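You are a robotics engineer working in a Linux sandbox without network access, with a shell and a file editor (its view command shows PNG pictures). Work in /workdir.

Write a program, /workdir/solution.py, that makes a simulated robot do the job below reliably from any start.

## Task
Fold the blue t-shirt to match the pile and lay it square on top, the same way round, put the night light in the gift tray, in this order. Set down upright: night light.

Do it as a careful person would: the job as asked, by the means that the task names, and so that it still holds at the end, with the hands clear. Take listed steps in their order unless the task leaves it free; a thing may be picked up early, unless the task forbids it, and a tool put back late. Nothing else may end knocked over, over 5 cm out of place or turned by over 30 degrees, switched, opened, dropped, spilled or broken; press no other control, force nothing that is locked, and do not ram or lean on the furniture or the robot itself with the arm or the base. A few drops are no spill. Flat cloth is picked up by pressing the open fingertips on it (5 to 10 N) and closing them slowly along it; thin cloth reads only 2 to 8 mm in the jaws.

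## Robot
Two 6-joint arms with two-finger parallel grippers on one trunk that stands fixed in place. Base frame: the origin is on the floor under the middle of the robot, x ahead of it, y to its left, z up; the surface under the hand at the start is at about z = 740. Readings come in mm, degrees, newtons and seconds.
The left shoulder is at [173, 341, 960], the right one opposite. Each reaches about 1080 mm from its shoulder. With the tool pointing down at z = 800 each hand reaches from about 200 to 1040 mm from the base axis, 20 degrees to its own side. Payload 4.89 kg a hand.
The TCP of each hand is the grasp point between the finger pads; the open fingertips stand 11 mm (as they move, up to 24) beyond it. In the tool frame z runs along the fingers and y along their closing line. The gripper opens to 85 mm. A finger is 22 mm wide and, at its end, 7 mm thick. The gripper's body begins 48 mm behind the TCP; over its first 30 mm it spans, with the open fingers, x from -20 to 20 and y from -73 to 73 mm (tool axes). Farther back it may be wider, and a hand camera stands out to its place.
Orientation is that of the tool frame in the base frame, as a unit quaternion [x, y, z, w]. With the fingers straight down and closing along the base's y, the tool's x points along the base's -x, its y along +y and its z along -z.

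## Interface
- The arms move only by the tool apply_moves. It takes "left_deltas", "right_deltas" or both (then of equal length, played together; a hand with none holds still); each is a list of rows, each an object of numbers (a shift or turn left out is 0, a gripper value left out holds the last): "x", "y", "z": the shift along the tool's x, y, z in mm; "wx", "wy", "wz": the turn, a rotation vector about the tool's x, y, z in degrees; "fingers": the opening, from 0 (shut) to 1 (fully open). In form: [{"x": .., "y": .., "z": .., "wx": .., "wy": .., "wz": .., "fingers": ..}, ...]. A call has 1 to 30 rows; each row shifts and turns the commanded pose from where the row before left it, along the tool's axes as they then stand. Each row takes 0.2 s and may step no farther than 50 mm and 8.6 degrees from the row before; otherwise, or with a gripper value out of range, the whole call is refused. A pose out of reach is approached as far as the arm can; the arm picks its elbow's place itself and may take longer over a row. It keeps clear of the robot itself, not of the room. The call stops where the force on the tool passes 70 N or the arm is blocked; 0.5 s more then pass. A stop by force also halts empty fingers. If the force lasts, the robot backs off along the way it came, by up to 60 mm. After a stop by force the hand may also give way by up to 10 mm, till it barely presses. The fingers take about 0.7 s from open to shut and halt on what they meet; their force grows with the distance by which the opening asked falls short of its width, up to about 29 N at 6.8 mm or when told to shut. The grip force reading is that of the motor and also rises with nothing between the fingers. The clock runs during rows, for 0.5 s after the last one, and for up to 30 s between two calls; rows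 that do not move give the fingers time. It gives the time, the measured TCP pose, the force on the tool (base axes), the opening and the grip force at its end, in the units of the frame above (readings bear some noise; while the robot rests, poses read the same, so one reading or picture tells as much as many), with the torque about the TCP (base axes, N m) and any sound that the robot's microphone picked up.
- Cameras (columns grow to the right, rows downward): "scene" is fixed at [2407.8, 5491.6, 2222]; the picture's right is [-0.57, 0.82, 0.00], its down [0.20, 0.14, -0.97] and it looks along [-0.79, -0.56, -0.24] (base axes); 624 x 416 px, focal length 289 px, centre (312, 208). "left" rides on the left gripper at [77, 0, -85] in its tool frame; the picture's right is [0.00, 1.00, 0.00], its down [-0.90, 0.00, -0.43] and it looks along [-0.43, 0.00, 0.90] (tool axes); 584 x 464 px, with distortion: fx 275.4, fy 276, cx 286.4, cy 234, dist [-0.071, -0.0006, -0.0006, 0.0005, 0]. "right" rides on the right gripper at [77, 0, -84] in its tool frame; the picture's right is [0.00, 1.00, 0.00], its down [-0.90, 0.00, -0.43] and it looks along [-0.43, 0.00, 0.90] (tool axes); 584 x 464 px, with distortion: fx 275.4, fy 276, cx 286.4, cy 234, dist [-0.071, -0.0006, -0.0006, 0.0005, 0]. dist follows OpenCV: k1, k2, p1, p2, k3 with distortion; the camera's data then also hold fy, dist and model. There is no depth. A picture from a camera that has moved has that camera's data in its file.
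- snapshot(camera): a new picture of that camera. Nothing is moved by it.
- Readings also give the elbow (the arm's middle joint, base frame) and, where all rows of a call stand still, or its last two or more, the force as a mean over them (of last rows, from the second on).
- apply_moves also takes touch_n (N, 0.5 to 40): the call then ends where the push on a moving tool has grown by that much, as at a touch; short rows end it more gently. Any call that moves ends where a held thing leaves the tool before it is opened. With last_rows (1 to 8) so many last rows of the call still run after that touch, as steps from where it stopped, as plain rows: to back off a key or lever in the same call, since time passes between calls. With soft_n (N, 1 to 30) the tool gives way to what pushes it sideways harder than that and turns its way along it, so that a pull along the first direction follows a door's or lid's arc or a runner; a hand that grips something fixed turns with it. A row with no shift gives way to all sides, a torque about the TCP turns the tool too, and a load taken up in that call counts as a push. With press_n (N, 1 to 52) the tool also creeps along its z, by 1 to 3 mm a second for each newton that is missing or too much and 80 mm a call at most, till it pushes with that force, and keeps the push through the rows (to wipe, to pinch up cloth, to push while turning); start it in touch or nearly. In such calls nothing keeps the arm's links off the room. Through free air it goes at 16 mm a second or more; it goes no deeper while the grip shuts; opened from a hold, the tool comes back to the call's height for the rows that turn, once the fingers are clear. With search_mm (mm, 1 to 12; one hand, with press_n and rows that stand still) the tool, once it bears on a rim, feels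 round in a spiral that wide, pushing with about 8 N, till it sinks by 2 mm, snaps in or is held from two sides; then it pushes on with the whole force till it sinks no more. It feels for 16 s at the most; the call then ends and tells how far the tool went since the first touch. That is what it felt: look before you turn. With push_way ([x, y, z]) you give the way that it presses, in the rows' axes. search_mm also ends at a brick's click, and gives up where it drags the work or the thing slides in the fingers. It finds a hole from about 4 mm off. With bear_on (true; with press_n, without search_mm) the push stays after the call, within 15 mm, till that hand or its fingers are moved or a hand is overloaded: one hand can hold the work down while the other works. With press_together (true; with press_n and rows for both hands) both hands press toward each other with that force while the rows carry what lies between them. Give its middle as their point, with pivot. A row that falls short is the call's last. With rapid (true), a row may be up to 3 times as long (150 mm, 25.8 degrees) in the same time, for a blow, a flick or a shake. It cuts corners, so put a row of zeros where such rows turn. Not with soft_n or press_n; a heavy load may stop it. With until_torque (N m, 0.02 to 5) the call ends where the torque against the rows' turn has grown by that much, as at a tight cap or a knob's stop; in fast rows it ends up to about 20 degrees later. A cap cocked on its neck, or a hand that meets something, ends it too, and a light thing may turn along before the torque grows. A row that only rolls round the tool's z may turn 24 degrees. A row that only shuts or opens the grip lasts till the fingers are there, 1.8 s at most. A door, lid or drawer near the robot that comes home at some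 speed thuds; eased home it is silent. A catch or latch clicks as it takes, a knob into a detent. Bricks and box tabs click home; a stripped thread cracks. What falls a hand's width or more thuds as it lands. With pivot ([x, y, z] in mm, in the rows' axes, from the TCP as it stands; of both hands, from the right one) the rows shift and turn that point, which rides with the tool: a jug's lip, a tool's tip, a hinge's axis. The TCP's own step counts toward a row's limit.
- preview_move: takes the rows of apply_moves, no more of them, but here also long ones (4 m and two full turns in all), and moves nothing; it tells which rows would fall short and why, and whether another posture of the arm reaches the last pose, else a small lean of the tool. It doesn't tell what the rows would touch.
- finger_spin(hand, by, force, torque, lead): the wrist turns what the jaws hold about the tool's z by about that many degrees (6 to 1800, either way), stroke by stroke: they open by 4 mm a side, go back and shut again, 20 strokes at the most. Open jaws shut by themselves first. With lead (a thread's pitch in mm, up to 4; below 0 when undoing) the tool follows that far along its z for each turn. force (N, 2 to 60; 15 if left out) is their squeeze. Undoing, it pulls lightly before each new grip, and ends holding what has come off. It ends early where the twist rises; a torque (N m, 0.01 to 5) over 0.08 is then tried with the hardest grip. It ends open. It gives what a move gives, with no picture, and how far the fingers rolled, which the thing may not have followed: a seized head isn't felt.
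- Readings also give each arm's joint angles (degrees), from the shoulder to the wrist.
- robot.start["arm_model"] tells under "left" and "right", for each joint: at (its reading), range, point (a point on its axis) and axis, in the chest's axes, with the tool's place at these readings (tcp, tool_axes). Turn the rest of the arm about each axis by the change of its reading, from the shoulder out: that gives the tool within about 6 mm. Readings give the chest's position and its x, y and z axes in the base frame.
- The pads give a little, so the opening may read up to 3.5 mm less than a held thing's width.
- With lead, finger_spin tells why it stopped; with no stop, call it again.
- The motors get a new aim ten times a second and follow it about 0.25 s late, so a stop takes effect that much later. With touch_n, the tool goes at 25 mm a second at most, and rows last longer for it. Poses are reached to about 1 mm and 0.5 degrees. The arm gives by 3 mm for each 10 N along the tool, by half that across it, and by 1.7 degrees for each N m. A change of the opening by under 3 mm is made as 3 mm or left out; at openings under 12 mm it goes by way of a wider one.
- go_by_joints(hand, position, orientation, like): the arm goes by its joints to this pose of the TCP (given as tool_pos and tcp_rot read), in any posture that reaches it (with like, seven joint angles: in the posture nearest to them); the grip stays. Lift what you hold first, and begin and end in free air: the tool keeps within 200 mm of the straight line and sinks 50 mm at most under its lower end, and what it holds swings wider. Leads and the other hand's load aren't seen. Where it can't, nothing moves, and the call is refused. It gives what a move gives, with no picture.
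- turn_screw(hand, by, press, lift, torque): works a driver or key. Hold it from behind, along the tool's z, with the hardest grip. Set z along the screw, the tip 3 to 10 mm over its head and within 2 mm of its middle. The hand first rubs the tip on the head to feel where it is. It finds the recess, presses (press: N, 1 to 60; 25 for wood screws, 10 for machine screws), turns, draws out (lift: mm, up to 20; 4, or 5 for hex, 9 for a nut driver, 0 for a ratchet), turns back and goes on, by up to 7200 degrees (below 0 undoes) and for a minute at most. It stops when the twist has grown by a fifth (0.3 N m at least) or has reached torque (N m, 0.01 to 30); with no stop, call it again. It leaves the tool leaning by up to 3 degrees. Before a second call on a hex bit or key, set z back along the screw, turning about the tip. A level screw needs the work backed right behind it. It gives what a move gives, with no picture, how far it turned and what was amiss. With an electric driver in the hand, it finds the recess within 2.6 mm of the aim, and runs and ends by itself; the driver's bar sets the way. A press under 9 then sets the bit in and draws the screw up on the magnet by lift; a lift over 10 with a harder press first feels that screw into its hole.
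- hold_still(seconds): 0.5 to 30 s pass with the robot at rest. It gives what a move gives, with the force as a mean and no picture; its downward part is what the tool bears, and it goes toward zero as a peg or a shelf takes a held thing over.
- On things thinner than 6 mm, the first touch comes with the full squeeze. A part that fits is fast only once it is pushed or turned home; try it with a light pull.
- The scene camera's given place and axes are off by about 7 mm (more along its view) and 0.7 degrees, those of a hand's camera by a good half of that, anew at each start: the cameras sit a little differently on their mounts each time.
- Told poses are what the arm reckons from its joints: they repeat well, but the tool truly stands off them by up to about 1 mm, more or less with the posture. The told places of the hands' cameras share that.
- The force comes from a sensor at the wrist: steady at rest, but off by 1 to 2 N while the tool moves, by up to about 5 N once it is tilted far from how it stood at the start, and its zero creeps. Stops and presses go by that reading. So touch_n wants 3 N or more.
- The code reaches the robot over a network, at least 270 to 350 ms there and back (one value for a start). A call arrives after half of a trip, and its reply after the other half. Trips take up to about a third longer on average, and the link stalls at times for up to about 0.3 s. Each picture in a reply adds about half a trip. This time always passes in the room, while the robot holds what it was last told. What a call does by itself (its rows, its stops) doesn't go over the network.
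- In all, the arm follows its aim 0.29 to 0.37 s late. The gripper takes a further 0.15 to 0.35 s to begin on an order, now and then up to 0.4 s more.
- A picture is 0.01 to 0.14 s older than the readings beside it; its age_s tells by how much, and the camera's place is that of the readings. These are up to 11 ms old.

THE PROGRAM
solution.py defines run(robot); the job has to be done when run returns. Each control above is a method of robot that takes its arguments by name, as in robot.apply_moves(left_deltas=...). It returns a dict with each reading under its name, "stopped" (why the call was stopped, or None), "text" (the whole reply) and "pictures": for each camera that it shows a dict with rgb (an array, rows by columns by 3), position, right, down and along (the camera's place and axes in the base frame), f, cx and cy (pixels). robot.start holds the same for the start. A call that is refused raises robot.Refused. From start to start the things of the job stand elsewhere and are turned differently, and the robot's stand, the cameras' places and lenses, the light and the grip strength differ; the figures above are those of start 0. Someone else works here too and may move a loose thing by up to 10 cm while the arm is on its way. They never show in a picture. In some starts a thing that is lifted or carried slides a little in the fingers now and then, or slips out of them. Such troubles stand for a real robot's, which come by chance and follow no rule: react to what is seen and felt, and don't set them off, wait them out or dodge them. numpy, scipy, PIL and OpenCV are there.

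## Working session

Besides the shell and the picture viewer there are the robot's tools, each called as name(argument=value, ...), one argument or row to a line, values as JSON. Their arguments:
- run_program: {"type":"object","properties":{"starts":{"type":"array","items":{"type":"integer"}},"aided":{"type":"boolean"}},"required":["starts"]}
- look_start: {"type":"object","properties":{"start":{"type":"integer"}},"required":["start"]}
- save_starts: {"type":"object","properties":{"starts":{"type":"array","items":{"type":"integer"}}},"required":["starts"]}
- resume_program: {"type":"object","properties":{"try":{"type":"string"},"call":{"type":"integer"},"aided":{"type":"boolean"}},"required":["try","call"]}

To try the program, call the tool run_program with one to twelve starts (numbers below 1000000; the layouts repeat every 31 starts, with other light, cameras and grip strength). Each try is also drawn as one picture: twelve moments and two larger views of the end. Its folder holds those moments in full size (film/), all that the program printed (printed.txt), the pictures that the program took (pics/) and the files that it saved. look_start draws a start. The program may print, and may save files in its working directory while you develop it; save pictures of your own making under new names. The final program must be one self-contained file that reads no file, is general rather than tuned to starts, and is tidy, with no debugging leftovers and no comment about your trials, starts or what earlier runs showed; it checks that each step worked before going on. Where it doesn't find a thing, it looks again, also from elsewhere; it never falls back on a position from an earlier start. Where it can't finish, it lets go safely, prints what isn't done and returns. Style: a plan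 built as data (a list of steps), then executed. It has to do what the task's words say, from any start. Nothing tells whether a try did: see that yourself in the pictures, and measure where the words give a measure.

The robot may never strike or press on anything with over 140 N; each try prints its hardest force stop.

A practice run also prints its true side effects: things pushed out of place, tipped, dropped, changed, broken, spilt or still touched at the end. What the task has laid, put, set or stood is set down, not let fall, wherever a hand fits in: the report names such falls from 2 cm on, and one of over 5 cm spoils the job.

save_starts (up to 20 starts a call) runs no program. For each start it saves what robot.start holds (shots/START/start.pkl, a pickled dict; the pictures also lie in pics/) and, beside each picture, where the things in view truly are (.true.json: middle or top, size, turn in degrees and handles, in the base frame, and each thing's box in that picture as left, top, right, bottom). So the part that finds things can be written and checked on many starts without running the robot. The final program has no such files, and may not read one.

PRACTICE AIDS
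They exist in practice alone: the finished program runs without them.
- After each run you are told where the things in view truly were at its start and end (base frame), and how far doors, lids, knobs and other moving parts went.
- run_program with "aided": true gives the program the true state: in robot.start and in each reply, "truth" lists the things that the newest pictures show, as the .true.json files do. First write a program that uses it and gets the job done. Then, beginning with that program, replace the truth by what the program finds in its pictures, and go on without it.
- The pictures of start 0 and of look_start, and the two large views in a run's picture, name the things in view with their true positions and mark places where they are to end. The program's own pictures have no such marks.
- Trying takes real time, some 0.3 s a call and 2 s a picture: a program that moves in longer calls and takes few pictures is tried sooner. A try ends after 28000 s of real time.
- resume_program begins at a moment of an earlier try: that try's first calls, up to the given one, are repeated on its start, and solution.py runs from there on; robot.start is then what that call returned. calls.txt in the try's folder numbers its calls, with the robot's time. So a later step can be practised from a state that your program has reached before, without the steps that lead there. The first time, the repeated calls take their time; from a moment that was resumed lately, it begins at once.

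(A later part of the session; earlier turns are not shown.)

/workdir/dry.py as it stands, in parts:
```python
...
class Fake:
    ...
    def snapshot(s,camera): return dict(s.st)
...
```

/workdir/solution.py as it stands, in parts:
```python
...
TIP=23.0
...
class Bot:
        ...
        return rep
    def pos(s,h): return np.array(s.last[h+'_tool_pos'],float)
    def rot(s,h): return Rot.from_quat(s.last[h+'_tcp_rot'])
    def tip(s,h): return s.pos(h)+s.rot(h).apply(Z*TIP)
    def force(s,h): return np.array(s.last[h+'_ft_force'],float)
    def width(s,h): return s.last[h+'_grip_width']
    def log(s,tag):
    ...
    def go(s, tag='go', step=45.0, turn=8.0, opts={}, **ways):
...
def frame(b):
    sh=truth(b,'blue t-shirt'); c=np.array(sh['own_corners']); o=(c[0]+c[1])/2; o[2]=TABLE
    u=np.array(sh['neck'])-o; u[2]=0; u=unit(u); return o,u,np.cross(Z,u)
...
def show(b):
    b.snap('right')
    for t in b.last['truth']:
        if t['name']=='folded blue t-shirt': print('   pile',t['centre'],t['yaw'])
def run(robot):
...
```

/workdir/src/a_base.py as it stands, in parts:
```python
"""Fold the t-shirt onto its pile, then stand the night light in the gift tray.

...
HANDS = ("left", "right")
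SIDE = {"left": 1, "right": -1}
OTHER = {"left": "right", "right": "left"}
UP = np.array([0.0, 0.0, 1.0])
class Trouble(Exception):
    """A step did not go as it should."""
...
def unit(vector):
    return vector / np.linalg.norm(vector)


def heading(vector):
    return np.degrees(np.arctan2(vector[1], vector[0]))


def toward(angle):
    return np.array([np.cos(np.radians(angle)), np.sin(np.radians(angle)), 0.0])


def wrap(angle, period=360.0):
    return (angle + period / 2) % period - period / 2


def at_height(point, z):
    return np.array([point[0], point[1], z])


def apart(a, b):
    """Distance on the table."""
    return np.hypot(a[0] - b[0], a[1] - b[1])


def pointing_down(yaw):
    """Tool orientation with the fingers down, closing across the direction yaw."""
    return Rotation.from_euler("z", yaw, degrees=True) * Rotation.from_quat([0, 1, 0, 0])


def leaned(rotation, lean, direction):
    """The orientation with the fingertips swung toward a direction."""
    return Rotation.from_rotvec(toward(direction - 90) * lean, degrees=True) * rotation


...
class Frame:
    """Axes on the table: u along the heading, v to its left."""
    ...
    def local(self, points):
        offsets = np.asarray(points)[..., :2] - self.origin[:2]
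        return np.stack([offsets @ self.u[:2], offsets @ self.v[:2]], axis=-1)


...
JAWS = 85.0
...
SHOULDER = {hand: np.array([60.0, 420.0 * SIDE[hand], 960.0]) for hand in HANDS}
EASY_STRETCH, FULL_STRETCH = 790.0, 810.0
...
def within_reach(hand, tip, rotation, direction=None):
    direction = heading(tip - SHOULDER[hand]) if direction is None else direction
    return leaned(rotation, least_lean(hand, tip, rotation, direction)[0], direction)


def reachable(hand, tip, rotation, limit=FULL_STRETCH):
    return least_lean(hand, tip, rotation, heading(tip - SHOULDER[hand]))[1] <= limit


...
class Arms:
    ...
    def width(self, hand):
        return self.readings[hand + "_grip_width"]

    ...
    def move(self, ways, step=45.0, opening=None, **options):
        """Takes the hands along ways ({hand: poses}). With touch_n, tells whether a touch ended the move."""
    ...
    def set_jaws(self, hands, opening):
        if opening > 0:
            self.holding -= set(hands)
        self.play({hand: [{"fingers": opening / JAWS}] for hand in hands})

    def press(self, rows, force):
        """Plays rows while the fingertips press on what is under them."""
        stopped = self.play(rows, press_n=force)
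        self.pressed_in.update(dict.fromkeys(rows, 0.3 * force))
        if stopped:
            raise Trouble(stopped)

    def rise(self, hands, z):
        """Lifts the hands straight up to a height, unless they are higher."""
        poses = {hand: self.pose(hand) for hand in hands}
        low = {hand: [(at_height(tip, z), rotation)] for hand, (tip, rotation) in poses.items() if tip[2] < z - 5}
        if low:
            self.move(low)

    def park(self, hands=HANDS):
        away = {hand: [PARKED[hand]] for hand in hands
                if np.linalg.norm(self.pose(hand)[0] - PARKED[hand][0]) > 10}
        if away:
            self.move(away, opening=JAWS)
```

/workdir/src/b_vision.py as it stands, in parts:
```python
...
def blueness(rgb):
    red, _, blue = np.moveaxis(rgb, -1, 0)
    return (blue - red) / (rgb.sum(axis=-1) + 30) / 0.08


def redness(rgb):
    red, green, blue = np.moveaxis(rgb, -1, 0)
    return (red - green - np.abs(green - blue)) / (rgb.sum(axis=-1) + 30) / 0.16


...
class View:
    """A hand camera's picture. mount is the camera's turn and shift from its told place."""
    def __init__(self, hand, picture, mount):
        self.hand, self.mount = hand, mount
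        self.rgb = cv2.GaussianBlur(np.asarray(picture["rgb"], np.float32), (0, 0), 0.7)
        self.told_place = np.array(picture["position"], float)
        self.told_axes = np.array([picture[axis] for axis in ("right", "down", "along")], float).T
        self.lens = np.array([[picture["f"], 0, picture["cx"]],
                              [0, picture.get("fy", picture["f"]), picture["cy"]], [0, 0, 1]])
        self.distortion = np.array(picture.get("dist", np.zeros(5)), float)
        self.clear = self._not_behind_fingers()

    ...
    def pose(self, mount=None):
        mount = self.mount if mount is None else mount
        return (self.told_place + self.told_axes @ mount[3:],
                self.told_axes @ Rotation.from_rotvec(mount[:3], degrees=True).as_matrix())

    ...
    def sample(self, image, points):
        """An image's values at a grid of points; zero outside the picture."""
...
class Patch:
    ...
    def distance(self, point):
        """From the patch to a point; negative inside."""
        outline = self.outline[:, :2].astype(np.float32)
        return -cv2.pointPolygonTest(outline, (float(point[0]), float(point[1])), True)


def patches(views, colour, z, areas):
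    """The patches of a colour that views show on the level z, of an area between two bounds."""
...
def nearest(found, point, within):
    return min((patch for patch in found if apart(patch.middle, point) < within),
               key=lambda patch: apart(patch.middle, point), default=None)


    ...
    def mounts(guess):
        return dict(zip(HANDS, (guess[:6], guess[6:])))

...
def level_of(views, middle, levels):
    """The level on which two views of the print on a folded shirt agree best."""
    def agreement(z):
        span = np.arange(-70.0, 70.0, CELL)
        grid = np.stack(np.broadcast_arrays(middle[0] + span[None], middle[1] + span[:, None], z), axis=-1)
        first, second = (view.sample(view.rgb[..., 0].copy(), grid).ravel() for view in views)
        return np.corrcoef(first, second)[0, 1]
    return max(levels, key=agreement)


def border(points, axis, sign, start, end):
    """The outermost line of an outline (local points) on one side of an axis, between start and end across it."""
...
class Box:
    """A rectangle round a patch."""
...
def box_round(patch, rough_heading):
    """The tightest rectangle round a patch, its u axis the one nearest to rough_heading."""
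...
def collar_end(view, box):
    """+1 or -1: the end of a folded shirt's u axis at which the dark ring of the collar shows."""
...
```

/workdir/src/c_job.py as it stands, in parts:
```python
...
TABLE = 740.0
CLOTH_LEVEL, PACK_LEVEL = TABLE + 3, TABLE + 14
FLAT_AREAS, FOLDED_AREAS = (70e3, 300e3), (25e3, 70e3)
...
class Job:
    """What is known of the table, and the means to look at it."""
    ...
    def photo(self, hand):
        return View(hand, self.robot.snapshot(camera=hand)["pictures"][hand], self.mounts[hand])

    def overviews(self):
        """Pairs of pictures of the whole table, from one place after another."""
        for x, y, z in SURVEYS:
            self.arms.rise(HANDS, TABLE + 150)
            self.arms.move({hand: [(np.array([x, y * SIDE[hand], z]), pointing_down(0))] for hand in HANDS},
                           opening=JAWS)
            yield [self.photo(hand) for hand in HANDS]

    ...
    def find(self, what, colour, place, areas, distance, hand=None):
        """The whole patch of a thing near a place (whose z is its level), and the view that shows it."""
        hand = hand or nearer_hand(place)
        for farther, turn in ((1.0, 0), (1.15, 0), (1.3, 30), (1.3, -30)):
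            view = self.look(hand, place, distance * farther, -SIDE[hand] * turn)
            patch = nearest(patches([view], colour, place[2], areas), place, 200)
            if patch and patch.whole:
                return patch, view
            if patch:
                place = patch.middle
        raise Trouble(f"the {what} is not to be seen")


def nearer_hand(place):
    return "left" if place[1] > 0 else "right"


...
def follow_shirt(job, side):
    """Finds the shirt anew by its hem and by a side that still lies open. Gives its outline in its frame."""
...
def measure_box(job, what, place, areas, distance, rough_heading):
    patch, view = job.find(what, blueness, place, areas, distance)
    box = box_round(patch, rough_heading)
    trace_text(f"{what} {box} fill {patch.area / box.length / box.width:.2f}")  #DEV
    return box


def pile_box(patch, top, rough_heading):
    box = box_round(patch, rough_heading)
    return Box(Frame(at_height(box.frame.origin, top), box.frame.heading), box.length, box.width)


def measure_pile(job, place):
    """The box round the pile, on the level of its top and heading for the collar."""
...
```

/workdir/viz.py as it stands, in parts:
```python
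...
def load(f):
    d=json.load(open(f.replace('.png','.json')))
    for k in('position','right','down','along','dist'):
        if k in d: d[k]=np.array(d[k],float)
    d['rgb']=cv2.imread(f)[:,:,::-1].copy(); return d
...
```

```bash
cd /workdir; cat > src/d_cloth.py <<'E'


# ---------------------------------------------------------------- the shirt

BITE = 22.0                     # how far inside an edge the inner fingertip presses
NECK_X = 860.0                  # the shirt is drawn this near before it is halved
NEAT = 25.0                     # how far size and edges may differ from the pile's


def edge_grip(hand, spot, inward):
    """The orientation that closes along inward at a spot, leaning only so that both fingertips still touch."""
    yaw = wrap(heading(inward) + 90, 180) if abs(inward[1]) > 0.7 else wrap(heading(inward), 180) - 90 * SIDE[hand]
    return within_reach(hand, spot - inward * 25, pointing_down(yaw), yaw)


def edge_offset(view, spot, inward):
    """How far outside a spot the cloth ends."""
    steps = np.arange(-40.0, 90.0)
    blue = view.sample(blueness(view.rgb), spot - steps[None, :, None] * inward + UP * 4)[0] > 1
    return steps[np.argmin(blue)]


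def pinch(job, spots, inward, bites, opening=34.0, force=7.0, clearance=8.0):
    """Pinches an edge with both hands: the inner fingertips stay on their spots, the outer ones sweep the edge up."""
    arms = job.arms
    grips = {hand: edge_grip(hand, spots[hand], inward) for hand in HANDS}
    middles = {hand: spots[hand] - inward * opening / 2 for hand in HANDS}
    arms.rise(HANDS, TABLE + 130)
    arms.park()
    arms.move({hand: [(middles[hand] + UP * 120, grips[hand])] for hand in HANDS}, opening=opening)
    errors = [edge_offset(job.photo(hand), spots[hand], inward) - bites[hand] for hand in HANDS]
    trace_text(f"edge errors {errors}")  #DEV
    if np.abs(errors).max() > 16:
        raise Trouble("the shirt is not where it was")
    arms.move({hand: [(middles[hand] + UP * clearance, grips[hand])] for hand in HANDS})
    arms.press({hand: [{}] * 5 for hand in HANDS}, force)
    gaps = [*np.linspace(opening, 13.6, 5)[1:], 0.0]
    creep = {hand: np.sign(grips[hand].inv().apply(inward)[1]) * (opening - 3) / 2 / len(gaps) for hand in HANDS}
    arms.press({hand: [{"y": float(creep[hand]), "fingers": float(gap / JAWS)} for gap in gaps] + [{}] * 2
                for hand in HANDS}, force)
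    if any(arms.width(hand) < 0.7 for hand in HANDS):
        raise Trouble("a hand pinched no cloth")
    arms.holding = set(HANDS)
    return grips


def arc(start, end, rise):
    """Points on a flattened half circle, low enough to leave the cloth under it slack."""
    turns = np.linspace(0, np.pi, 13)[1:, None]
    return start + (end - start) * (1 - np.cos(turns)) / 2 + UP * np.sin(turns) * rise * apart(start, end) / 2


def swing(job, ways):
    """Carries the pinched edge along ways. If one hand loses it, the other lays it back where it was."""
    arms = job.arms
    starts = {hand: arms.pose(hand) for hand in HANDS}
    try:
        arms.move(ways, step=40)
    except Slip:
        done = np.argmin([np.linalg.norm(tip - arms.pose("left")[0]) for tip, _ in ways["left"]])
        arms.move({hand: [(tip + UP * (8 if hand in arms.holding else 40), rotation)
                          for tip, rotation in [*ways[hand][:done][::-1], starts[hand]]] for hand in HANDS}, step=40)
        raise


def release(job, onward, opening=21.0, stroke=18.0, lift=8.0):
    """Opens the fingers, strokes the edge out along onward and rises."""
    arms = job.arms
    trace_photo(job)  #DEV
    arms.set_jaws(HANDS, opening)
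    poses = {hand: arms.pose(hand) for hand in HANDS}
    arms.move({hand: [(tip + onward * stroke + UP * up, rotation) for up in (lift, 110)]
               for hand, (tip, rotation) in poses.items()})
    trace_photo(job)  #DEV
    arms.park()


def fold_side(job, side):
    """Folds one side in, sleeve and all, along the line that gives the pile's width."""
    shirt = job.shirt
    follow_shirt(job, side)
    frame, line = shirt.frame, job.pile.width / 2
    far = "left" if side > 0 else "right"
    bites = {far: BITE + 6, OTHER[far]: BITE}
    edges = {far: shirt.sleeve_tip - [8, 4], OTHER[far]: (20, shirt.half_width)}
    spots = {hand: frame.point(u, side * (v - bites[hand])) for hand, (u, v) in edges.items()}
    ends = {hand: frame.point(u, side * (2 * line - v + bites[hand]), 20 if hand == far else 14)
            for hand, (u, v) in edges.items()}
    grips = pinch(job, spots, -side * frame.v, bites)
    ways = {}
    for hand in HANDS:
        points = arc(spots[hand] + UP * 6, ends[hand], 0.75)
        leans = np.linspace(0, 0 if hand == far else 30, len(points))
        ways[hand] = [(tip, leaned(grips[hand], lean, frame.heading + 90 * side)) for tip, lean in zip(points, leans)]
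    swing(job, ways)
    release(job, -side * frame.v)


def check_side(job, side):
    shirt = job.shirt
    patch, _ = job.find("shirt", blueness, shirt.middle, FLAT_AREAS, 620)
    points = shirt.frame.local(patch.outline)
    trace_text(f"side at {[round(border(points, 1, side, u - 20, u + 20)) for u in (30, 130, 230, 330, 420)]}")  #DEV
    trace_truth(job)  #DEV
    if side * border(points, 1, side, 30, 250) > shirt.half_width - 20:
        raise Trouble("the side lies open still")
    if np.max(side * points[:, 1]) > job.pile.width / 2 + NEAT:
        job.flaws.append("a side of the shirt is not folded in straight")


def fold_in_half(job):
    """Draws the shirt near by its hem and lays the hem up to the shoulders."""
    shirt, arms = job.shirt, job.arms
    strip = measure_box(job, "shirt", shirt.middle, FLAT_AREAS, 620, shirt.frame.heading)
    shirt.frame = frame = Frame(at_height(strip.frame.point(-strip.length / 2, 0), TABLE), strip.frame.heading)
    spots = {hand: frame.point(BITE, SIDE[hand] * (strip.width / 2 - 38)) for hand in HANDS}
    grips = pinch(job, spots, frame.u, dict.fromkeys(HANDS, BITE), clearance=14)
    pull = frame.u * max(frame.point(strip.length, 0)[0] - NECK_X, 0)
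    span = 2 * (strip.length - job.pile.length - BITE) - HALF_SHORT
    ways = {}
    for hand in HANDS:
        points = [spots[hand] + UP * 12, spots[hand] + UP * 12 - pull]
        points += list(arc(points[-1], spots[hand] - pull + frame.u * span + UP * 24, 0.68))
        ways[hand] = [(tip, grips[hand]) for tip in points]
    swing(job, ways)
    release(job, frame.u)
    job.pack = Box(Frame(frame.point(strip.length - job.pile.length / 2, 0, PACK_LEVEL - TABLE) - pull, frame.heading),
                   job.pile.length, strip.width)
HALF_SHORT = 30


def measure_pack(job):
    """The box round the halved shirt, heading for its collar."""
    job.pack = measure_box(job, "folded shirt", job.pack.frame.origin, FOLDED_AREAS, 380, job.pack.frame.heading)
    trace_truth(job)  #DEV
    return job.pack


def check_size(job):
    pack = measure_pack(job)
    if max(abs(pack.length - job.pile.length), abs(pack.width - job.pile.width)) > NEAT:
        job.flaws.append(f"the folded shirt measures {pack.length:.0f} x {pack.width:.0f} mm, "
                         f"those on the pile {job.pile.length:.0f} x {job.pile.width:.0f} mm")


def turn_left_to_do(job):
    """The shirt lies on its face, and turns over as it is laid: its collar has to point the other way first."""
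    return wrap(180 - job.pack.frame.heading)


def turn_pack(job):
    """Spins the folded shirt on the table under the lightly pressing, open fingers."""
    arms, frame = job.arms, measure_pack(job).frame
    hand = nearer_hand(frame.origin)
    turn = turn_left_to_do(job)
    grip = pointing_down(-turn / 2)
    arms.park([OTHER[hand]])
    arms.move({hand: [(at_height(frame.origin, TABLE + up), grip) for up in (130, 10)]}, opening=JAWS)
    arms.press({hand: [{}] * 8}, 4)
    count = int(np.ceil(abs(turn) / 10))
    frame.heading += turn
    arms.press({hand: [{"wz": float(-turn / count)}] * count}, 4)
    arms.rise([hand], TABLE + 130)


def check_turn(job):
    measure_pack(job)
    if abs(turn_left_to_do(job)) > 15:
        raise Trouble("the folded shirt has not turned round")


def hanging_ways(frame, stations, half_span, leans):
    """The hands' poses at stations (along, up) over a frame, shifted aside as far as the farther arm needs it."""
    grips = {hand: leaned(pointing_down(frame.heading - 90 * SIDE[hand]), leans[hand], frame.heading - 90 * SIDE[hand])
             for hand in HANDS}
    ways = {hand: [] for hand in HANDS}
    for along, up in stations:
        for shift in np.arange(0.0, 120.0, 2.0) * -np.sign(frame.origin[1]):
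            tips = {hand: frame.point(along, SIDE[hand] * half_span + shift, up) for hand in HANDS}
            if all(reachable(hand, tips[hand], grips[hand], FULL_STRETCH - 2) for hand in HANDS):
                break
        trace_text(f"shift {shift}") if shift else None  #DEV
        for hand in HANDS:
            ways[hand].append((tips[hand], grips[hand]))
    return ways


def follow_pile(job):
    """Looks down past the hanging shirt, in case the pile has been moved."""
    pile = job.pile
    top = pile.frame.origin[2]
    found = patches([job.photo(nearer_hand(pile.frame.origin))], blueness, top - 14, FOLDED_AREAS)
    patch = nearest(found, pile.frame.origin, 150)
    box = patch and pile_box(patch, top, pile.frame.heading)
    trace_text(f"pile again {box}")  #DEV
    if box and max(abs(box.length - pile.length), abs(box.width - pile.width)) < 15:
        if apart(box.frame.origin, pile.frame.origin) > 8:
            pile.frame = box.frame


def lay_on_pile(job):
    """Hangs the shirt from its fold and lays it over the pile, collar end first."""
    arms = job.arms
    job.pile = measure_pile(job, job.pile.frame.origin)
    pack = measure_pack(job)
    edge = Frame(at_height(pack.frame.point(-pack.length / 2, 0), TABLE), wrap(pack.frame.heading + 180))
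    half_span, hang, bite = pack.width / 2 - 26, pack.length - 8, 28.0
    spots = {hand: edge.point(-bite, SIDE[hand] * half_span) for hand in HANDS}
    pinch(job, spots, -edge.u, dict.fromkeys(HANDS, bite), opening=42, force=8, clearance=12)
    upright = dict.fromkeys(HANDS, 0)
    clear = job.pile.frame.origin[2] - TABLE + hang + 45
    arms.move(hanging_ways(edge, [(-40, 50), (-95, 170), (-165, hang + 15), (-175, clear)], half_span, upright), step=35)
    arms.move(hanging_ways(job.pile.frame, [(-190, hang + 45)], half_span, upright), step=35)
    follow_pile(job)
    start, end = pack.length / 2 + 6, 17 - pack.length / 2
    stations = [(start, hang + 45), (start, hang - 8), (start - 25, hang - 35), (start - 55, hang - 63),
                ((start + end) / 2 - 35, hang / 2 - 30), (end, 18)]
    ways = hanging_ways(job.pile.frame, stations, half_span, upright)
    arms.move({hand: way[:1] for hand, way in ways.items()}, step=35)
    trace_photo(job, ["scene"])  #DEV
    arms.move({hand: way[1:] for hand, way in ways.items()}, step=25)
    release(job, -job.pile.frame.u, opening=26, stroke=20, lift=2)


def check_pile(job):
    pile = job.pile
    patch, view = job.find("pile", blueness, pile.frame.origin + UP * 6, FOLDED_AREAS, 380)
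    points = pile.frame.local(patch.outline)
    overhang = np.abs(points).max(axis=0) - [pile.length / 2, pile.width / 2]
    trace_text(f"on pile {points.min(axis=0)} {points.max(axis=0)} of {pile.length / 2:.0f} {pile.width / 2:.0f}")  #DEV
    trace_truth(job)  #DEV
    if overhang.max() > NEAT:
        job.flaws.append("the shirt does not lie square on the pile")
    if collar_end(view, Box(Frame(pile.frame.point(0, 0, 25), pile.frame.heading), pile.length, pile.width)) < 0:
        job.flaws.append("the shirt's collar does not show where it should")
E
cat > src/e_light.py <<'E'


# ---------------------------------------------------------------- the night light

DOME_LEVEL, RIM_LEVEL = TABLE + 36, TABLE + 20
DOME_AREAS, TRAY_AREAS = (700.0, 3200.0), (8e3, 24e3)
GRIP_LEVEL = TABLE + 10         # of the fingertips, on the night light's foot
HANDOVER = np.array([820.0, 0.0, DOME_LEVEL])


def find_anywhere(job, what, colour, level, areas):
    """A patch that the overviews show whole, off the shirts with their print."""
    for views in job.overviews():
        shirts = patches(views, blueness, level, (FOLDED_AREAS[0], np.inf))
        found = [patch for view in views for patch in patches([view], colour, level, areas)
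                 if patch.whole and all(shirt.distance(patch.middle) > -20 for shirt in shirts)]
        if found:
            return max(found, key=lambda patch: patch.area / len(patch.outline) ** 2).middle
    raise Trouble(f"the {what} is not to be seen")


def locate(job, what, colour, place, level, areas, distance):
    """The patch of a thing: where it was last seen, or else anywhere on the table."""
    if place is not None:
        try:
            return job.find(what, colour, place, areas, distance)[0]
        except Trouble:
            pass
    return job.find(what, colour, find_anywhere(job, what, colour, level, areas), areas, distance)[0]


def find_light(job):
    job.light = locate(job, "night light", yellowness, job.light, DOME_LEVEL, DOME_AREAS, 260).middle
    trace_text(f"light {job.light}")  #DEV
    return job.light


def find_tray(job):
    patch = locate(job, "tray", redness, job.tray, RIM_LEVEL, TRAY_AREAS, 300)
    job.tray = box_round(patch, 0).frame.origin
    trace_text(f"tray {job.tray} {box_round(patch, 0)}")  #DEV
    return patch


def light_grip(hand, places):
    """One orientation in which a hand reaches all the places."""
    farthest = at_height(max(places, key=lambda place: apart(place, SHOULDER[hand])), GRIP_LEVEL)
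    return within_reach(hand, farthest, pointing_down(heading(farthest - SHOULDER[hand])))


def take_light(job, hand, grip):
    """Comes down on the night light, following it with the camera, and grips it."""
    arms = job.arms
    arms.rise(HANDS, TABLE + 130)
    arms.park([OTHER[hand]])
    for up in (130, 65):
        for _ in range(4):
            arms.move({hand: [(at_height(job.light, GRIP_LEVEL + up), grip)]}, opening=JAWS)
            dome = nearest(patches([job.photo(hand)], yellowness, DOME_LEVEL, DOME_AREAS), job.light, 150)
            if not dome:
                raise Trouble("the night light is not where it was")
            moved, job.light = apart(dome.middle, job.light), dome.middle
            trace_text(f"dome {dome.middle} {dome.area:.0f}")  #DEV
            if moved < 10:
                break
    if arms.move({hand: [(at_height(job.light, GRIP_LEVEL), grip)]}, touch_n=6):
        raise Trouble("the fingers met something on their way down")
    arms.set_jaws([hand], 0)
    if not 25 < arms.width(hand) < 55:
        raise Trouble("the hand has not got the night light")
    arms.holding.add(hand)


def set_down(job, hand, floor):
    """Lowers the night light till it stands on a floor of about that height over the table, and lets go."""
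    arms = job.arms
    tip, grip = arms.pose(hand)
    if not arms.move({hand: [(at_height(tip, GRIP_LEVEL + floor + 5), grip)]}, step=4, touch_n=4):
        arms.move({hand: [(at_height(tip, GRIP_LEVEL + floor - 8), grip)]}, step=1.5, touch_n=4)
    job.light = at_height(tip, DOME_LEVEL)
    arms.set_jaws([hand], arms.width(hand) + 18)
    arms.rise([hand], TABLE + 130)


def shift_light(job, hand, place):
    """Takes the night light to another place on the table, just off its top."""
    grip = light_grip(hand, [job.light, place])
    take_light(job, hand, grip)
    job.arms.move({hand: [(at_height(point, GRIP_LEVEL + 12), grip) for point in (job.light, place)]}, step=30)
    set_down(job, hand, 0)


def light_clearance(job):
    """How far the night light stands from where the hands and sleeves go."""
    u, v = job.shirt.frame.local(find_light(job))
    return np.hypot(max(abs(u - job.shirt.sleeve_tip[0] + 30) - 90, 0), max(abs(v) - job.shirt.sleeve_tip[1], 0))


def clear_shirt(job):
    if light_clearance(job) < 70:
        side = np.sign(job.shirt.frame.local(job.light)[1])
        shift_light(job, nearer_hand(job.light), job.light + job.shirt.frame.v * side * 130)


def check_clear(job):
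    if light_clearance(job) < 70:
        raise Trouble("the night light stands in the way")


def within_hands_reach(job):
    """Can the hand on the tray's side take the night light from where it stands?"""
    hand = nearer_hand(job.tray)
    return reachable(hand, at_height(job.light, GRIP_LEVEL), pointing_down(0)) and SIDE[hand] * job.light[1] > -120


def hand_light_over(job):
    find_tray(job)
    find_light(job)
    if not within_hands_reach(job):
        shift_light(job, nearer_hand(job.light), HANDOVER)


def check_handover(job):
    find_light(job)
    if not within_hands_reach(job):
        raise Trouble("the night light is out of reach")


def tray_is_under(job, hand):
    """Does the tray's floor show all round the place under the hand?"""
    view, tip = job.photo(hand), job.arms.pose(hand)[0]
    ring = np.array([[at_height(tip, TABLE + 4) + toward(angle) * radius for angle in range(0, 360, 10)]
                     for radius in (32, 40)])
    shown = (view.sample(view.clear, ring) > 0.99) & (np.linalg.norm(
        np.cross(unit(tip + UP * 16 - view.pose()[0]), ring - view.pose()[0]), axis=-1) > 45)
    red = view.sample(redness(view.rgb), ring) > 1
    trace_text(f"under {shown.sum()} {red[shown].mean():.2f}")  #DEV
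    return shown.any() and red[shown].mean() > 0.8


def put_light_in_tray(job):
    arms = job.arms
    find_tray(job)
    find_light(job)
    hand = nearer_hand(job.tray)
    grip = light_grip(hand, [job.light, job.tray])
    take_light(job, hand, grip)
    start = job.light
    beside = job.tray + unit(np.array([0, start[1] - job.tray[1], 0])) * min(apart(start, job.tray), 220)
    way = [(at_height(point, GRIP_LEVEL + up), grip)
           for point, up in ((start, 12), (start + (beside - start) * 0.7, 12), (beside, 32), (job.tray, 32))]
    arms.move({hand: way}, step=30)
    if not tray_is_under(job, hand) and False:
        arms.move({hand: way[::-1]}, step=30)
        set_down(job, hand, 0)
        raise Trouble("the tray is not where it was")
    set_down(job, hand, 4)


def check_tray(job):
    tray = find_tray(job)
    trace_text(f"inside {tray.distance(find_light(job)):.0f}")  #DEV
    if tray.distance(find_light(job)) > -24:
        raise Trouble("the night light is not in the tray")


# ---------------------------------------------------------------- the plan

@dataclass
class Step:
    name: str
    act: object
    check: object = None
    arguments: tuple = ()


PLAN = [
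    Step("find the shirt and its pile", survey),
    Step("make room round the shirt", clear_shirt, check_clear),
    Step("fold the right side in", fold_side, check_side, (-1,)),
    Step("fold the left side in", fold_side, check_side, (1,)),
    Step("fold the shirt in half", fold_in_half, check_size),
    Step("turn the folded shirt round", turn_pack, check_turn),
    Step("lay the shirt on the pile", lay_on_pile, check_pile),
    Step("bring the night light within reach", hand_light_over, check_handover),
    Step("stand the night light in the tray", put_light_in_tray, check_tray),
]
ATTEMPTS = 4


def let_go(job):
    """Sets down whatever the hands hold and takes them out of the way."""
    arms = job.arms
    poses = {hand: arms.pose(hand) for hand in arms.holding}
    arms.holding = set()
    if poses:
        arms.move({hand: [(at_height(tip, TABLE + 4), rotation)] for hand, (tip, rotation) in poses.items()},
                  step=5, touch_n=4)
    arms.set_jaws(HANDS, 60)
    arms.rise(HANDS, TABLE + 150)
    arms.park()


def perform(job, step):
    """Tries a step till its check passes. Gives the last trouble if it never does."""
    for _ in range(ATTEMPTS):
        trace_text(f"== {step.name}")  #DEV
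        try:
            step.act(job, *step.arguments)
            if step.check:
                step.check(job, *step.arguments)
            return None
        except Trouble as trouble:
            reason = trouble
            print(f"{step.name}: {reason}")
        try:
            let_go(job)
        except Trouble as trouble:
            return trouble
    return reason


def run(robot):
    job = Job(robot)
    for index, step in enumerate(PLAN):
        trouble = perform(job, step)
        if trouble:
            job.flaws += [f"{left.name} ({trouble})" if left is step else left.name for left in PLAN[index:]]
            break
    else:
        job.arms.rise(HANDS, TABLE + 150)
        job.arms.park()
    print("Not done: " + "; ".join(job.flaws) if job.flaws else "Done.")
E
cat > src/dev.py <<'E'


import time as _time, inspect as _inspect
_T0=_time.time()
np.set_printoptions(precision=1,suppress=True,linewidth=250,legacy='1.25')
_F=open('trace.txt','w')
def trace_text(t):
    import re
    print('  ',re.sub(r'(\.\d)\d{3,}',r'\1',t).replace('frame=Frame(origin=array','').replace('Frame(origin=array',''),file=_F,flush=True)
def trace(arms,rows,options):
    r=arms.readings
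    who=[f.function for f in _inspect.stack()[2:7] if f.function not in('move','press','run','perform')][:2]
    print('%6.1f r%4.0f %-22s'%(r['time_s'],_time.time()-_T0,'<'.join(who)),*['| %s %s F%s w%.1f g%.0f'%(h[0].upper(),arms.pose(h)[0].round(),np.round(r[h+'_ft_force']),arms.width(h),r[h+'_grip_force']) for h in rows],options or '',r['stopped'] or '',file=_F,flush=True)
def trace_photo(job,cams=()):
    for c in cams or PHOTOS: job.robot.snapshot(camera=c)
PHOTOS=()
def trace_truth(job):
    for t in getattr(job,'truth',None) or []:
        if t['name']=='blue t-shirt': trace_text('TRUTH '+str({k:v for k,v in t.items() if k not in('name','box')}).replace('.0',''))
def _photo(self, hand):
    r=self.robot.snapshot(camera=hand); self.truth=r.get('truth')
    return View(hand, r["pictures"][hand], self.mounts[hand])
Job.photo=_photo
E
cat > build.sh <<'E'
cd /workdir; cat src/a_base.py src/b_vision.py src/c_job.py src/d_cloth.py src/e_light.py src/dev.py $1 > solution.py; python3 -m py_compile solution.py
E
python3 -c "import numpy; print(numpy.__version__)"; bash build.sh
```

```text
2.3.5
```

```bash
cd /workdir; cat > dry2.py <<'E'
"""kinematic dry run with a crude renderer"""
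import sys,os,json,pickle,viz
src=open('solution.py').read().replace("open('trace.txt','w')","open('tmp/drytrace.txt','w')"); exec(src)
class Fake:
    class Refused(Exception): pass
    def __init__(s,L):
        s.L=L; s.start={k:v for k,v in L['start'].items() if k!='pictures'}; s.st=dict(s.start); s.t=0; s.stage=0; s.held=None; s.worst=[1e9,0]; s.calls=0
    def apply_moves(s,**k):
        s.calls+=1
        for h in HANDS:
            rows=k.get(h+'_deltas') or []
            assert len(rows)<=30
            p=np.array(s.st[h+'_tool_pos']); R=Rotation.from_quat(s.st[h+'_tcp_rot'])
            for r in rows:
                d=np.array([r.get(a,0) for a in 'xyz']); w=np.array([r.get('w'+a,0) for a in 'xyz'])
                assert np.linalg.norm(d)<=50 and (np.linalg.norm(w)<=8.6 or (abs(w[:2]).max()==0 and abs(w[2])<=24)),(d,w)
                p=p+R.apply(d); R=R*Rotation.from_rotvec(w,degrees=True)
                if 'fingers' in r:
                    tip=p+R.apply(UP*TIP)
                    s.st[h+'_grip_width']=max(r['fingers']*85,3)
                    if r['fingers']==0 and apart(tip,s.L['light'])<15: s.held=h; s.st[h+'_grip_width']=40
                    elif s.held==h: s.held=None
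            if 'press_n' in k and rows: p=p-UP*(p+R.apply(UP*TIP)-740)[2]
            s.st[h+'_tool_pos']=p; s.st[h+'_tcp_rot']=R.as_quat()
            if s.held==h: s.L['light']=at_height(p+R.apply(UP*TIP),776)
        s.t+=.2*max(len(k.get(h+'_deltas') or []) for h in HANDS)+1
        s.st.update(time_s=s.t,stopped=None); return dict(s.st)
    def snapshot(s,camera):
        h=camera; p=np.array(s.st[h+'_tool_pos']); R=Rotation.from_quat(s.st[h+'_tcp_rot']); L=s.L
        c=dict(position=p+R.apply([77,0,-85]),right=R.apply([0,1,0]),down=R.apply(unit(np.array([-.9,0,-.43]))),along=R.apply(unit(np.array([-.43,0,.9]))),f=275.4,fy=276,cx=286.4,cy=234,dist=np.zeros(5))
        U,V=np.meshgrid(np.arange(584),np.arange(464)); W=((U-286.4)/275.4)[...,None]*c['right']+((V-234)/276)[...,None]*c['down']+c['along']
        im=np.zeros((464,584,3),'u1')+np.array([190,180,165],'u1')
        def poly(F,pts,z,col):
            P=F.local(c['position']+W*((z-c['position'][2])/np.minimum(W[...,2:],-1e-3)))
            m=np.zeros((1400,1400),'u1'); cv2.fillPoly(m,[np.round(np.array(pts)+700).astype('i4')],1)
            im[cv2.remap(m,(P[...,0]+700).astype('f4'),(P[...,1]+700).astype('f4'),0)>0]=col
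        rect=lambda a,b:[(a/2,b/2),(a/2,-b/2),(-a/2,-b/2),(-a/2,b/2)]
        op=[(0,182),(295,182),(283,220),(386,274),(452,145),(498,57),(484,0)]; fo=[(0,107),(470,107),(498,57),(484,0)]
        B=(77,125,184)
        if s.stage<3: poly(L['shirt'],(op if s.stage<2 else fo)+[(u,-v) for u,v in (op if s.stage<1 else fo)[::-1]],743,B)
        elif s.stage==3: poly(s.pack,rect(242,214),754,B)
        poly(L['pile'],rect(240,215),762,B); poly(L['tray'],rect(130,110),760,(200,40,40))
        poly(Frame(L['light'],0),[(20*np.cos(a),20*np.sin(a)) for a in np.arange(0,6.3,.2)],776,(240,210,50))
        im[400:]=20
        c['rgb']=im; return dict(pictures={h:c})
def layout(n):
    T=[]
    for c in ('left','right','scene'): T+=json.load(open(f'shots/{n%16}/pics/000_{c}.true.json'))['things']
    g=lambda k:[t for t in T if t['name']==k][0]
    sh=g('blue t-shirt'); c=np.array(sh['own_corners']); o=at_height((c[0]+c[1])/2,740); p=g('folded blue t-shirt'); t=g('works tray')
    L=dict(shirt=Frame(o,heading(np.array(sh['neck'])-o)),pile=Frame(np.array(p['centre']),p['yaw']+90),tray=Frame(np.array(t['top']),t['yaw']),light=np.array(g('night light')['centre']) if n%16!=12 else np.array([800.,300,768]),start=pickle.load(open(f'shots/{n%16}/start.pkl','rb')))
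    if n>=16:
        r=np.random.default_rng(n); d=np.array([r.uniform(-25,25),r.uniform(-35,35),0])
        for k in('shirt','pile','tray'): L[k]=Frame(L[k].origin+d+np.array([*r.uniform(-10,10,2),0]),L[k].heading+r.uniform(-5,5))
        L['light']=L['light']+d
    return L
level_of=lambda *a:775.
collar_end=lambda v,b:1 if abs(wrap(b.frame.heading))<90 else -1
fit_mounts=lambda *a:({h:np.zeros(6) for h in HANDS},1)
_perform=perform
def perform(job,step):
    F=job.robot; chk=step.check
    def check(job,*a):
        if step.act is fold_side: F.stage=1 if a[0]<0 else 2
        if step.act in(fold_in_half,turn_pack): F.stage=3; F.pack=job.pack.frame
        if step.act is lay_on_pile: F.stage=4
        if chk: chk(job,*a)
    return _perform(job,Step(step.name,step.act,check,step.arguments))
ATTEMPTS=1
_gap=gap_between_arms
def gap_between_arms(p):
    g=_gap(p); R.worst[0]=min(R.worst[0],g); return g
for n in map(int,sys.argv[1:]):
    R=Fake(layout(n)); print(n,end=' ',flush=True); t=_time.time(); run(R); print('     gap %.0f t %.0f calls %d cpu %.0f'%(R.worst[0],R.t,R.calls,_time.time()-t))
E
time python3 dry2.py 3 5 12 13 2>&1 | tail -30
```

```text
3 Traceback (most recent call last):
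  File "/workdir/dry2.py", line 74, in <module>
    R=Fake(layout(n)); print(n,end=' ',flush=True); t=_time.time(); run(R); print('     gap %.0f t %.0f calls %d cpu %.0f'%(R.worst[0],R.t,R.calls,_time.time()-t))
                                                                    ~~~^^^
  File "<string>", line 1094, in run
  File "/workdir/dry2.py", line 68, in perform
    return _perform(job,Step(step.name,step.act,check,step.arguments))
  File "<string>", line 1077, in perform
  File "<string>", line 853, in lay_on_pile
  File "<string>", line 1116, in trace_photo
  File "/workdir/dry2.py", line 29, in snapshot
    h=camera; p=np.array(s.st[h+'_tool_pos']); R=Rotation.from_quat(s.st[h+'_tcp_rot']); L=s.L
                         ~~~~^^^^^^^^^^^^^^^
KeyError: 'scene_tool_pos'
real	0m10.865s
user	0m9.118s
sys	0m1.514s
```

```bash
cd /workdir; sed -i "s/    def snapshot(s,camera):/    def snapshot(s,camera):\n        if camera=='scene': return/" dry2.py; time python3 dry2.py 0 1 3 5 6 12 13 15 2>&1 | tail -40
```

```text
0 Done.
     gap 48 t 274 calls 105 cpu 15
1 Done.
     gap 49 t 275 calls 103 cpu 14
3 Done.
     gap 49 t 264 calls 103 cpu 16
5 Done.
     gap 49 t 264 calls 101 cpu 15
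6 Done.
     gap 48 t 268 calls 103 cpu 15
12 Done.
     gap 48 t 268 calls 101 cpu 16
13 Done.
     gap 49 t 281 calls 110 cpu 16
15 Done.
     gap 42 t 288 calls 114 cpu 16
real	2m4.454s
user	1m45.852s
sys	0m17.342s
```

run_program(
  starts=[5],
  aided=true,
)

```text
start 5: the program ran to its end; ended at 334 s after 156 calls; force stops 0; side effects: none; picture: runs/014_start5/film.png
truly, at the start (base frame, mm): blue t-shirt middle [811.0, -106.0, 742.0], its own corners (two of the hem, then the upper outer ends) [[543.0, -276.0, 742.0], [560.0, 88.0, 742.0], [950.0, 163.0, 743.0], [925.0, -386.0, 743.0]], the middle of its top edge [1035.0, -116.0, 742.0], 100% lying open; night light middle [704.0, 344.0, 768.0], turned 112.0 degrees; works tray top [915.0, -491.0, 744.0], turned -104.0 degrees; folded blue t-shirt middle [669.0, -496.0, 771.0], turned -85.0 degrees; folded blue t-shirt middle [671.0, -501.0, 750.0], turned -87.0 degrees; gift tray middle [915.0, -491.0, 751.0], turned -104.0 degrees
truly, at the end (base frame, mm): blue t-shirt middle [663.0, -498.0, 791.0], its own corners (two of the hem, then the upper outer ends) [[746.0, -364.0, 793.0], [746.0, -597.0, 761.0], [755.0, -494.0, 791.0], [721.0, -517.0, 792.0]], the middle of its top edge [788.0, -470.0, 776.0], 33% lying open; night light middle [916.0, -491.0, 772.0], turned 112.0 degrees; works tray top [915.0, -491.0, 744.0], turned -104.0 degrees; folded blue t-shirt middle [667.0, -496.0, 771.0], turned -85.0 degrees; folded blue t-shirt middle [670.0, -501.0, 750.0], turned -88.0 degrees
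Not done: the shirt does not lie square on the pile
```

```bash
cd /workdir; cat > tr.sh <<'E'
d=$(ls -d runs/${1:-}* | tail -1); f=$(find $d -name trace.txt | head -1); cat $f | sed 's/\.0\b//g; s/\. / /g; s/\.\]/]/g; s/  */ /g; s/\[ /[/g; s/-0\b/0/g' | cut -c1-${W:-260}
E
bash tr.sh | grep -v "park<\|look<\|rise<"
```

```text
 == find the shirt and its pile
 2.1 r 2 overviews<survey | L [560 240 1180] F[0 0 0] w85.3 g0 | R [560 -240 1180] F[0 0 0] w85.3 g0 
 mounts {'left': array([0.3, 0.3, 0 , 2.9, 2.6, -2.3]), 'right': array([0 , 0.4, 0.1, 0.6, -6.5, -1.2])} agreeing 1.00
 ring 0.1 0
 pile Box(([665.9, -497.1, 774 ]), heading=5.4), length=240.5, width=217.3)
 Shirt(([550.8, -93.2, 740 ]), heading=-2.7), length=493.6, half_width=180.6, sleeve_tip=array([376.1, 278.4]))
 == make room round the shirt
 42.1 r 43 overviews<find_anywhere | L [559 240 1180] F[0 0 0] w85.3 g0 | R [560 -241 1180] F[0 0 0] w85.3 g0 
 light [704 344.2 776 ]
 light [704 343.9 776 ]
 == fold the right side in
 ([550.4, -93.3, 740 ]), heading=-2.8)
 67.9 r 66 pinch<fold_side | L [566 -270 860] F[0 0 0] w33.6 g0 | R [904 -375 859] F[0 1 0] w33.6 g0 
 edge errors [3, 1]
 70.6 r 71 pinch<fold_side | L [561 -269 749] F[0 0 1] w33.6 g0 | R [905 -375 749] F[0 0 -1] w33.6 g0 
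 72.6 r 77 pinch<fold_side | L [561 -270 742] F[0 0 8] w34 g0 | R [906 -375 742] F[-2 0 8] w34 g0 {'press_n': 7} 
 75 r 92 pinch<fold_side | L [561 -254 743] F[0 -2 6] w4.1 g7 | R [907 -360 743] F[1 -2 7] w3.6 g8 {'press_n': 7} 
 79.4 r 121 swing<fold_side | L [568 -152 753] F[0 0 0] w4.1 g7 | R [920 -83 756] F[0 1 1] w3.6 g9 
 80.9 r 127 set_jaws<release | L [568 -152 753] F[0 0 0] w20.9 g0 | R [920 -83 756] F[0 1 0] w20.9 g0 
 82.7 r 132 release<fold_side | L [569 -134 862] F[-1 0 -1] w20.9 g0 | R [920 -65 866] F[0 0 0] w20.9 g0 
 side at [-108, -106, -104, -101, -101]
 TRUTH {'centre': [809, -77, 744], 'corners': [[1021, -215, 745], [947, 159, 742], [556, 82, 742], [546, -202, 742]], 'top_z': 759, 'own_corners': [[552, -139, 757], [556, 82, 742], [947, 159, 742], [932, -59, 757]], 'lies_open': 0.8, 'neck': [1031, -119, 742]
 == fold the left side in
 ([548.1, -99.3, 740 ]), heading=-2.3)
 99.4 r 142 pinch<fold_side | L [927 150 859] F[0 0 1] w34.4 g0 | R [573 75 858] F[0 1 0] w34.4 g0 
 edge errors [3, 1]
 102.1 r 146 pinch<fold_side | L [927 149 748] F[0 0 1] w34.4 g0 | R [575 75 748] F[0 0 0] w34.4 g0 
 104.1 r 152 pinch<fold_side | L [928 148 742] F[-2 -1 8] w34.9 g1 | R [576 76 742] F[-2 0 8] w34.9 g2 {'press_n': 7} 
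 106.5 r 164 pinch<fold_side | L [928 133 743] F[0 2 8] w4.1 g8 | R [575 61 743] F[0 2 7] w2.8 g7 {'press_n': 7} 
 109.9 r 191 swing<fold_side | L [913 -144 757] F[-1 0 0] w4.1 g8 | R [570 -42 753] F[1 1 0] w2.4 g6 
 111.7 r 202 set_jaws<release | L [913 -143 757] F[-1 0 1] w20.9 g0 | R [570 -42 753] F[1 2 0] w20.4 g0 
 113.5 r 208 release<fold_side | L [912 -161 868] F[-1 0 0] w20.9 g0 | R [569 -60 863] F[1 2 1] w20.4 g0 
 side at [111, 110, 105, 105, 104]
 TRUTH {'centre': [807, -106, 746], 'corners': [[1028, -20, 746], [555, 7, 753], [545, -199, 742], [1020, -212, 744]], 'top_z': 765, 'own_corners': [[552, -137, 757], [553, -45, 751], [922, -162, 765], [930, -70, 756]], 'lies_open': 0.55, 'neck': [1030, -116, 
 == fold the shirt in half
 shirt Box(([793.6, -103.6, 743 ]), heading=-2.3), length=492.9, width=212.8) fill 0.93
 130.2 r 219 pinch<fold_in_half | L [556 -25 859] F[0 0 0] w34.4 g0 | R [550 -162 859] F[-1 0 0] w34.4 g0 
 edge errors [0, -1]
 132.9 r 223 pinch<fold_in_half | L [555 -26 755] F[0 0 1] w34.4 g0 | R [550 -163 754] F[0 0 0] w34.4 g0 
 134.9 r 231 pinch<fold_in_half | L [555 -26 744] F[0 1 5] w34.4 g0 | R [550 -163 744] F[-2 0 4] w34.4 g0 {'press_n': 7} 
 137.3 r 246 pinch<fold_in_half | L [570 -27 745] F[-2 0 7] w3.6 g10 | R [565 -163 745] F[-2 0 8] w4.1 g13 {'press_n': 7} 
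 144.1 r 280 swing<fold_in_half | L [823 -36 762] F[0 0 1] w3.6 g10 | R [818 -173 762] F[0 0 0] w3.6 g11 
 145.7 r 288 set_jaws<release | L [823 -36 762] F[0 0 1] w20.4 g0 | R [818 -173 763] F[1 0 0] w20.4 g0 
 147.5 r 295 release<fold_in_half | L [841 -37 872] F[0 0 0] w20.4 g0 | R [835 -174 872] F[-1 0 0] w20.4 g0 
 folded shirt Box(([738.1, -105.7, 754 ]), heading=-3.7), length=252.3, width=217.2) fill 0.91
 TRUTH {'centre': [728, -110, 751], 'corners': [[843, -6, 758], [621, -2, 749], [616, -207, 748], [841, -221, 744]], 'top_z': 785, 'own_corners': [[845, -148, 744], [848, -56, 750], [748, -170, 756], [759, -75, 755]], 'lies_open': 0.3, 'neck': [855, -126, 742]
 == turn the folded shirt round
 folded shirt Box(([737.9, -105.8, 754 ]), heading=-3.8), length=252.4, width=217.5) fill 0.90
 TRUTH {'centre': [728, -110, 751], 'corners': [[843, -6, 758], [621, -2, 749], [616, -207, 748], [841, -221, 744]], 'top_z': 785, 'own_corners': [[845, -148, 744], [848, -56, 750], [748, -170, 756], [759, -75, 755]], 'lies_open': 0.3, 'neck': [855, -126, 742]
 160.9 r 305 turn_pack<<module> | R [739 -106 749] F[0 0 0] w85.3 g0 
 163.6 r 314 turn_pack<<module> | R [739 -107 738] F[0 0 2] w85.3 g1 {'press_n': 4} 
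 168.1 r 344 turn_pack<<module> | R [739 -106 736] F[0 0 4] w85.3 g1 {'press_n': 4} 
 folded shirt Box(([737.2, -106.1, 754 ]), heading=-175.3), length=256.5, width=215) fill 0.90
 TRUTH {'centre': [751, -101, 751], 'corners': [[873, -192, 749], [847, 11, 748], [623, -9, 745], [653, -220, 754]], 'top_z': 783, 'own_corners': [[629, -81, 744], [641, -172, 748], [723, -45, 756], [726, -140, 754]], 'lies_open': 0.29, 'neck': [622, -104, 742
 == lay the shirt on the pile
 ring 0.1 0
 pile Box(([665.6, -496.2, 774 ]), heading=4.6), length=239.8, width=217.2)
 folded shirt Box(([737.2, -105.9, 754 ]), heading=-175.3), length=256.8, width=215) fill 0.90
 TRUTH {'centre': [751, -101, 751], 'corners': [[873, -192, 749], [847, 11, 748], [623, -9, 745], [653, -220, 754]], 'top_z': 783, 'own_corners': [[629, -81, 744], [641, -172, 748], [723, -45, 756], [726, -140, 754]], 'lies_open': 0.29, 'neck': [622, -104, 742
 191 r 364 pinch<lay_on_pile | L [852 -13 859] F[0 0 0] w42.4 g0 | R [866 -180 858] F[-1 0 0] w41.6 g0 
 edge errors [-6, 2]
 193.8 r 369 pinch<lay_on_pile | L [853 -15 752] F[-1 0 1] w42.8 g1 | R [864 -177 752] F[0 0 1] w41.6 g0 
 195.8 r 379 pinch<lay_on_pile | L [853 -15 747] F[0 1 6] w42.8 g1 | R [865 -177 747] F[0 0 6] w42 g1 {'press_n': 8} 
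 198.2 r 393 pinch<lay_on_pile | L [835 -18 749] F[1 0 7] w3.6 g32 | R [846 -179 748] F[2 1 10] w6 g8 {'press_n': 8} 
 201.6 r 424 lay_on_pile<<module> | L [684 -27 1066] F[0 0 0] w3.2 g34 | R [697 -189 1066] F[-1 0 0] w4.1 g33 
 206.4 r 470 lay_on_pile<<module> | L [470 -431 1069] F[0 0 0] w3.2 g32 | R [485 -593 1067] F[0 0 0] w4.1 g32 
 pile again Box(([664.4, -497.1, 774 ]), heading=5.7), length=247.4, width=223.8)
 shift 8
 shift 4
 210.5 r 498 lay_on_pile<<module> | L [792 -396 1069] F[-2 -2 -2] w2.8 g33 | R [805 -558 1070] F[-1 2 0] w3.6 g33 
 217.3 r 577 lay_on_pile<<module> | L [550 -425 795] F[2 1 5] w2.8 g33 | R [561 -586 792] F[1 0 3] w3.6 g33 
 220.1 r 594 set_jaws<release | L [550 -425 795] F[0 1 0] w25.6 g0 | R [561 -585 791] F[-1 0 1] w25.6 g0 
 221.9 r 603 release<lay_on_pile | L [529 -427 902] F[0 1 0] w26 g0 | R [542 -586 901] F[-1 0 0] w25.6 g0 
 on pile [-132.7 -133.6] [131 131.2] of 120 109
 TRUTH {'centre': [663, -498, 791], 'corners': [[785, -612, 772], [770, -370, 785], [540, -406, 786], [558, -599, 790]], 'top_z': 811, 'own_corners': [[746, -364, 793], [746, -597, 761], [755, -494, 791], [721, -517, 792]], 'lies_open': 0.33, 'neck': [788, -47
 ring 0 0
 == bring the night light within reach
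 232.7 r 612 overviews<find_anywhere | L [561 240 1180] F[0 0 0] w84.8 g0 | R [560 -239 1180] F[0 0 0] w84.8 g0 
 237.1 r 621 overviews<find_anywhere | L [639 379 1150] F[0 0 0] w84.8 g0 | R [639 -380 1150] F[0 0 0] w84.8 g0 
 tray [912.2 -490.3 760 ] Box(([912.2, -490.3, 760 ]), heading=-14.4), length=111, width=129.8)
 light [704.2 343.9 776 ]
 254.5 r 642 take_light<shift_light | L [704 343 879] F[0 0 0] w84.8 g0 
 dome [701.9 345.7 776 ] 886
 256.6 r 646 take_light<shift_light | L [702 345 816] F[0 0 0] w84.8 g0 
 dome [701.9 345.8 776 ] 981
 261.1 r 652 take_light<shift_light | L [702 346 749] F[0 0 0] w84.8 g0 {'touch_n': 6} 
 263.1 r 654 set_jaws<take_light | L [702 346 750] F[0 0 1] w39.6 g33 
 266.9 r 659 shift_light<hand_light_over | L [820 0 761] F[0 0 0] w39.6 g32 
 268.3 r 661 set_down<shift_light | L [819 0 755] F[0 0 0] w39.6 g33 {'touch_n': 4} 
 270.5 r 664 set_down<shift_light | L [820 0 750] F[0 0 1] w39.6 g32 {'touch_n': 4} stopped in row 7 (left hand): the force on the tool changed by as much as was asked; the commanded pose now lies on the row's line, as far along as the tool got
 272.1 r 667 set_jaws<set_down | L [820 0 750] F[0 0 0] w57.3 g0 
 light [819.7 0.7 776 ]
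 == stand the night light in the tray
 tray [912.7 -490.6 760 ] Box(([912.7, -490.6, 760 ]), heading=-14.5), length=111.1, width=129.7)
 light [819.6 0.5 776 ]
 299.8 r 698 take_light<put_light_in_tray | R [821 -2 879] F[0 0 0] w84.8 g0 
 dome [818.6 -1.1 776 ] 850
 301.9 r 702 take_light<put_light_in_tray | R [819 -1 816] F[0 0 0] w84.8 g0 
 dome [818.8 -1.9 776 ] 1025
 306.5 r 706 take_light<put_light_in_tray | R [819 -1 750] F[0 1 1] w84.8 g0 {'touch_n': 6} 
 309.2 r 708 set_jaws<take_light | R [819 -2 750] F[0 0 1] w39.6 g32 
 314 r 714 put_light_in_tray<<module> | R [913 -491 781] F[0 0 0] w39.6 g32 
 under 42 1.00
 316.8 r 717 set_down<put_light_in_tray | R [913 -491 759] F[0 0 -1] w39.6 g33 {'touch_n': 4} 
 319 r 720 set_down<put_light_in_tray | R [913 -492 755] F[0 0 1] w39.6 g32 {'touch_n': 4} stopped in row 7 (right hand): the force on the tool changed by as much as was asked; the commanded pose now lies on the row's line, as far along as the tool got
 320.6 r 721 set_jaws<set_down | R [913 -492 755] F[-1 1 0] w58.4 g0 
 tray [912.5 -490.3 760 ] Box(([912.5, -490.3, 760 ]), heading=-14.5), length=110.9, width=129.9)
 light [913 -489.3 776 ]
 inside -54
 light [912.6 -489.7 776 ]
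```

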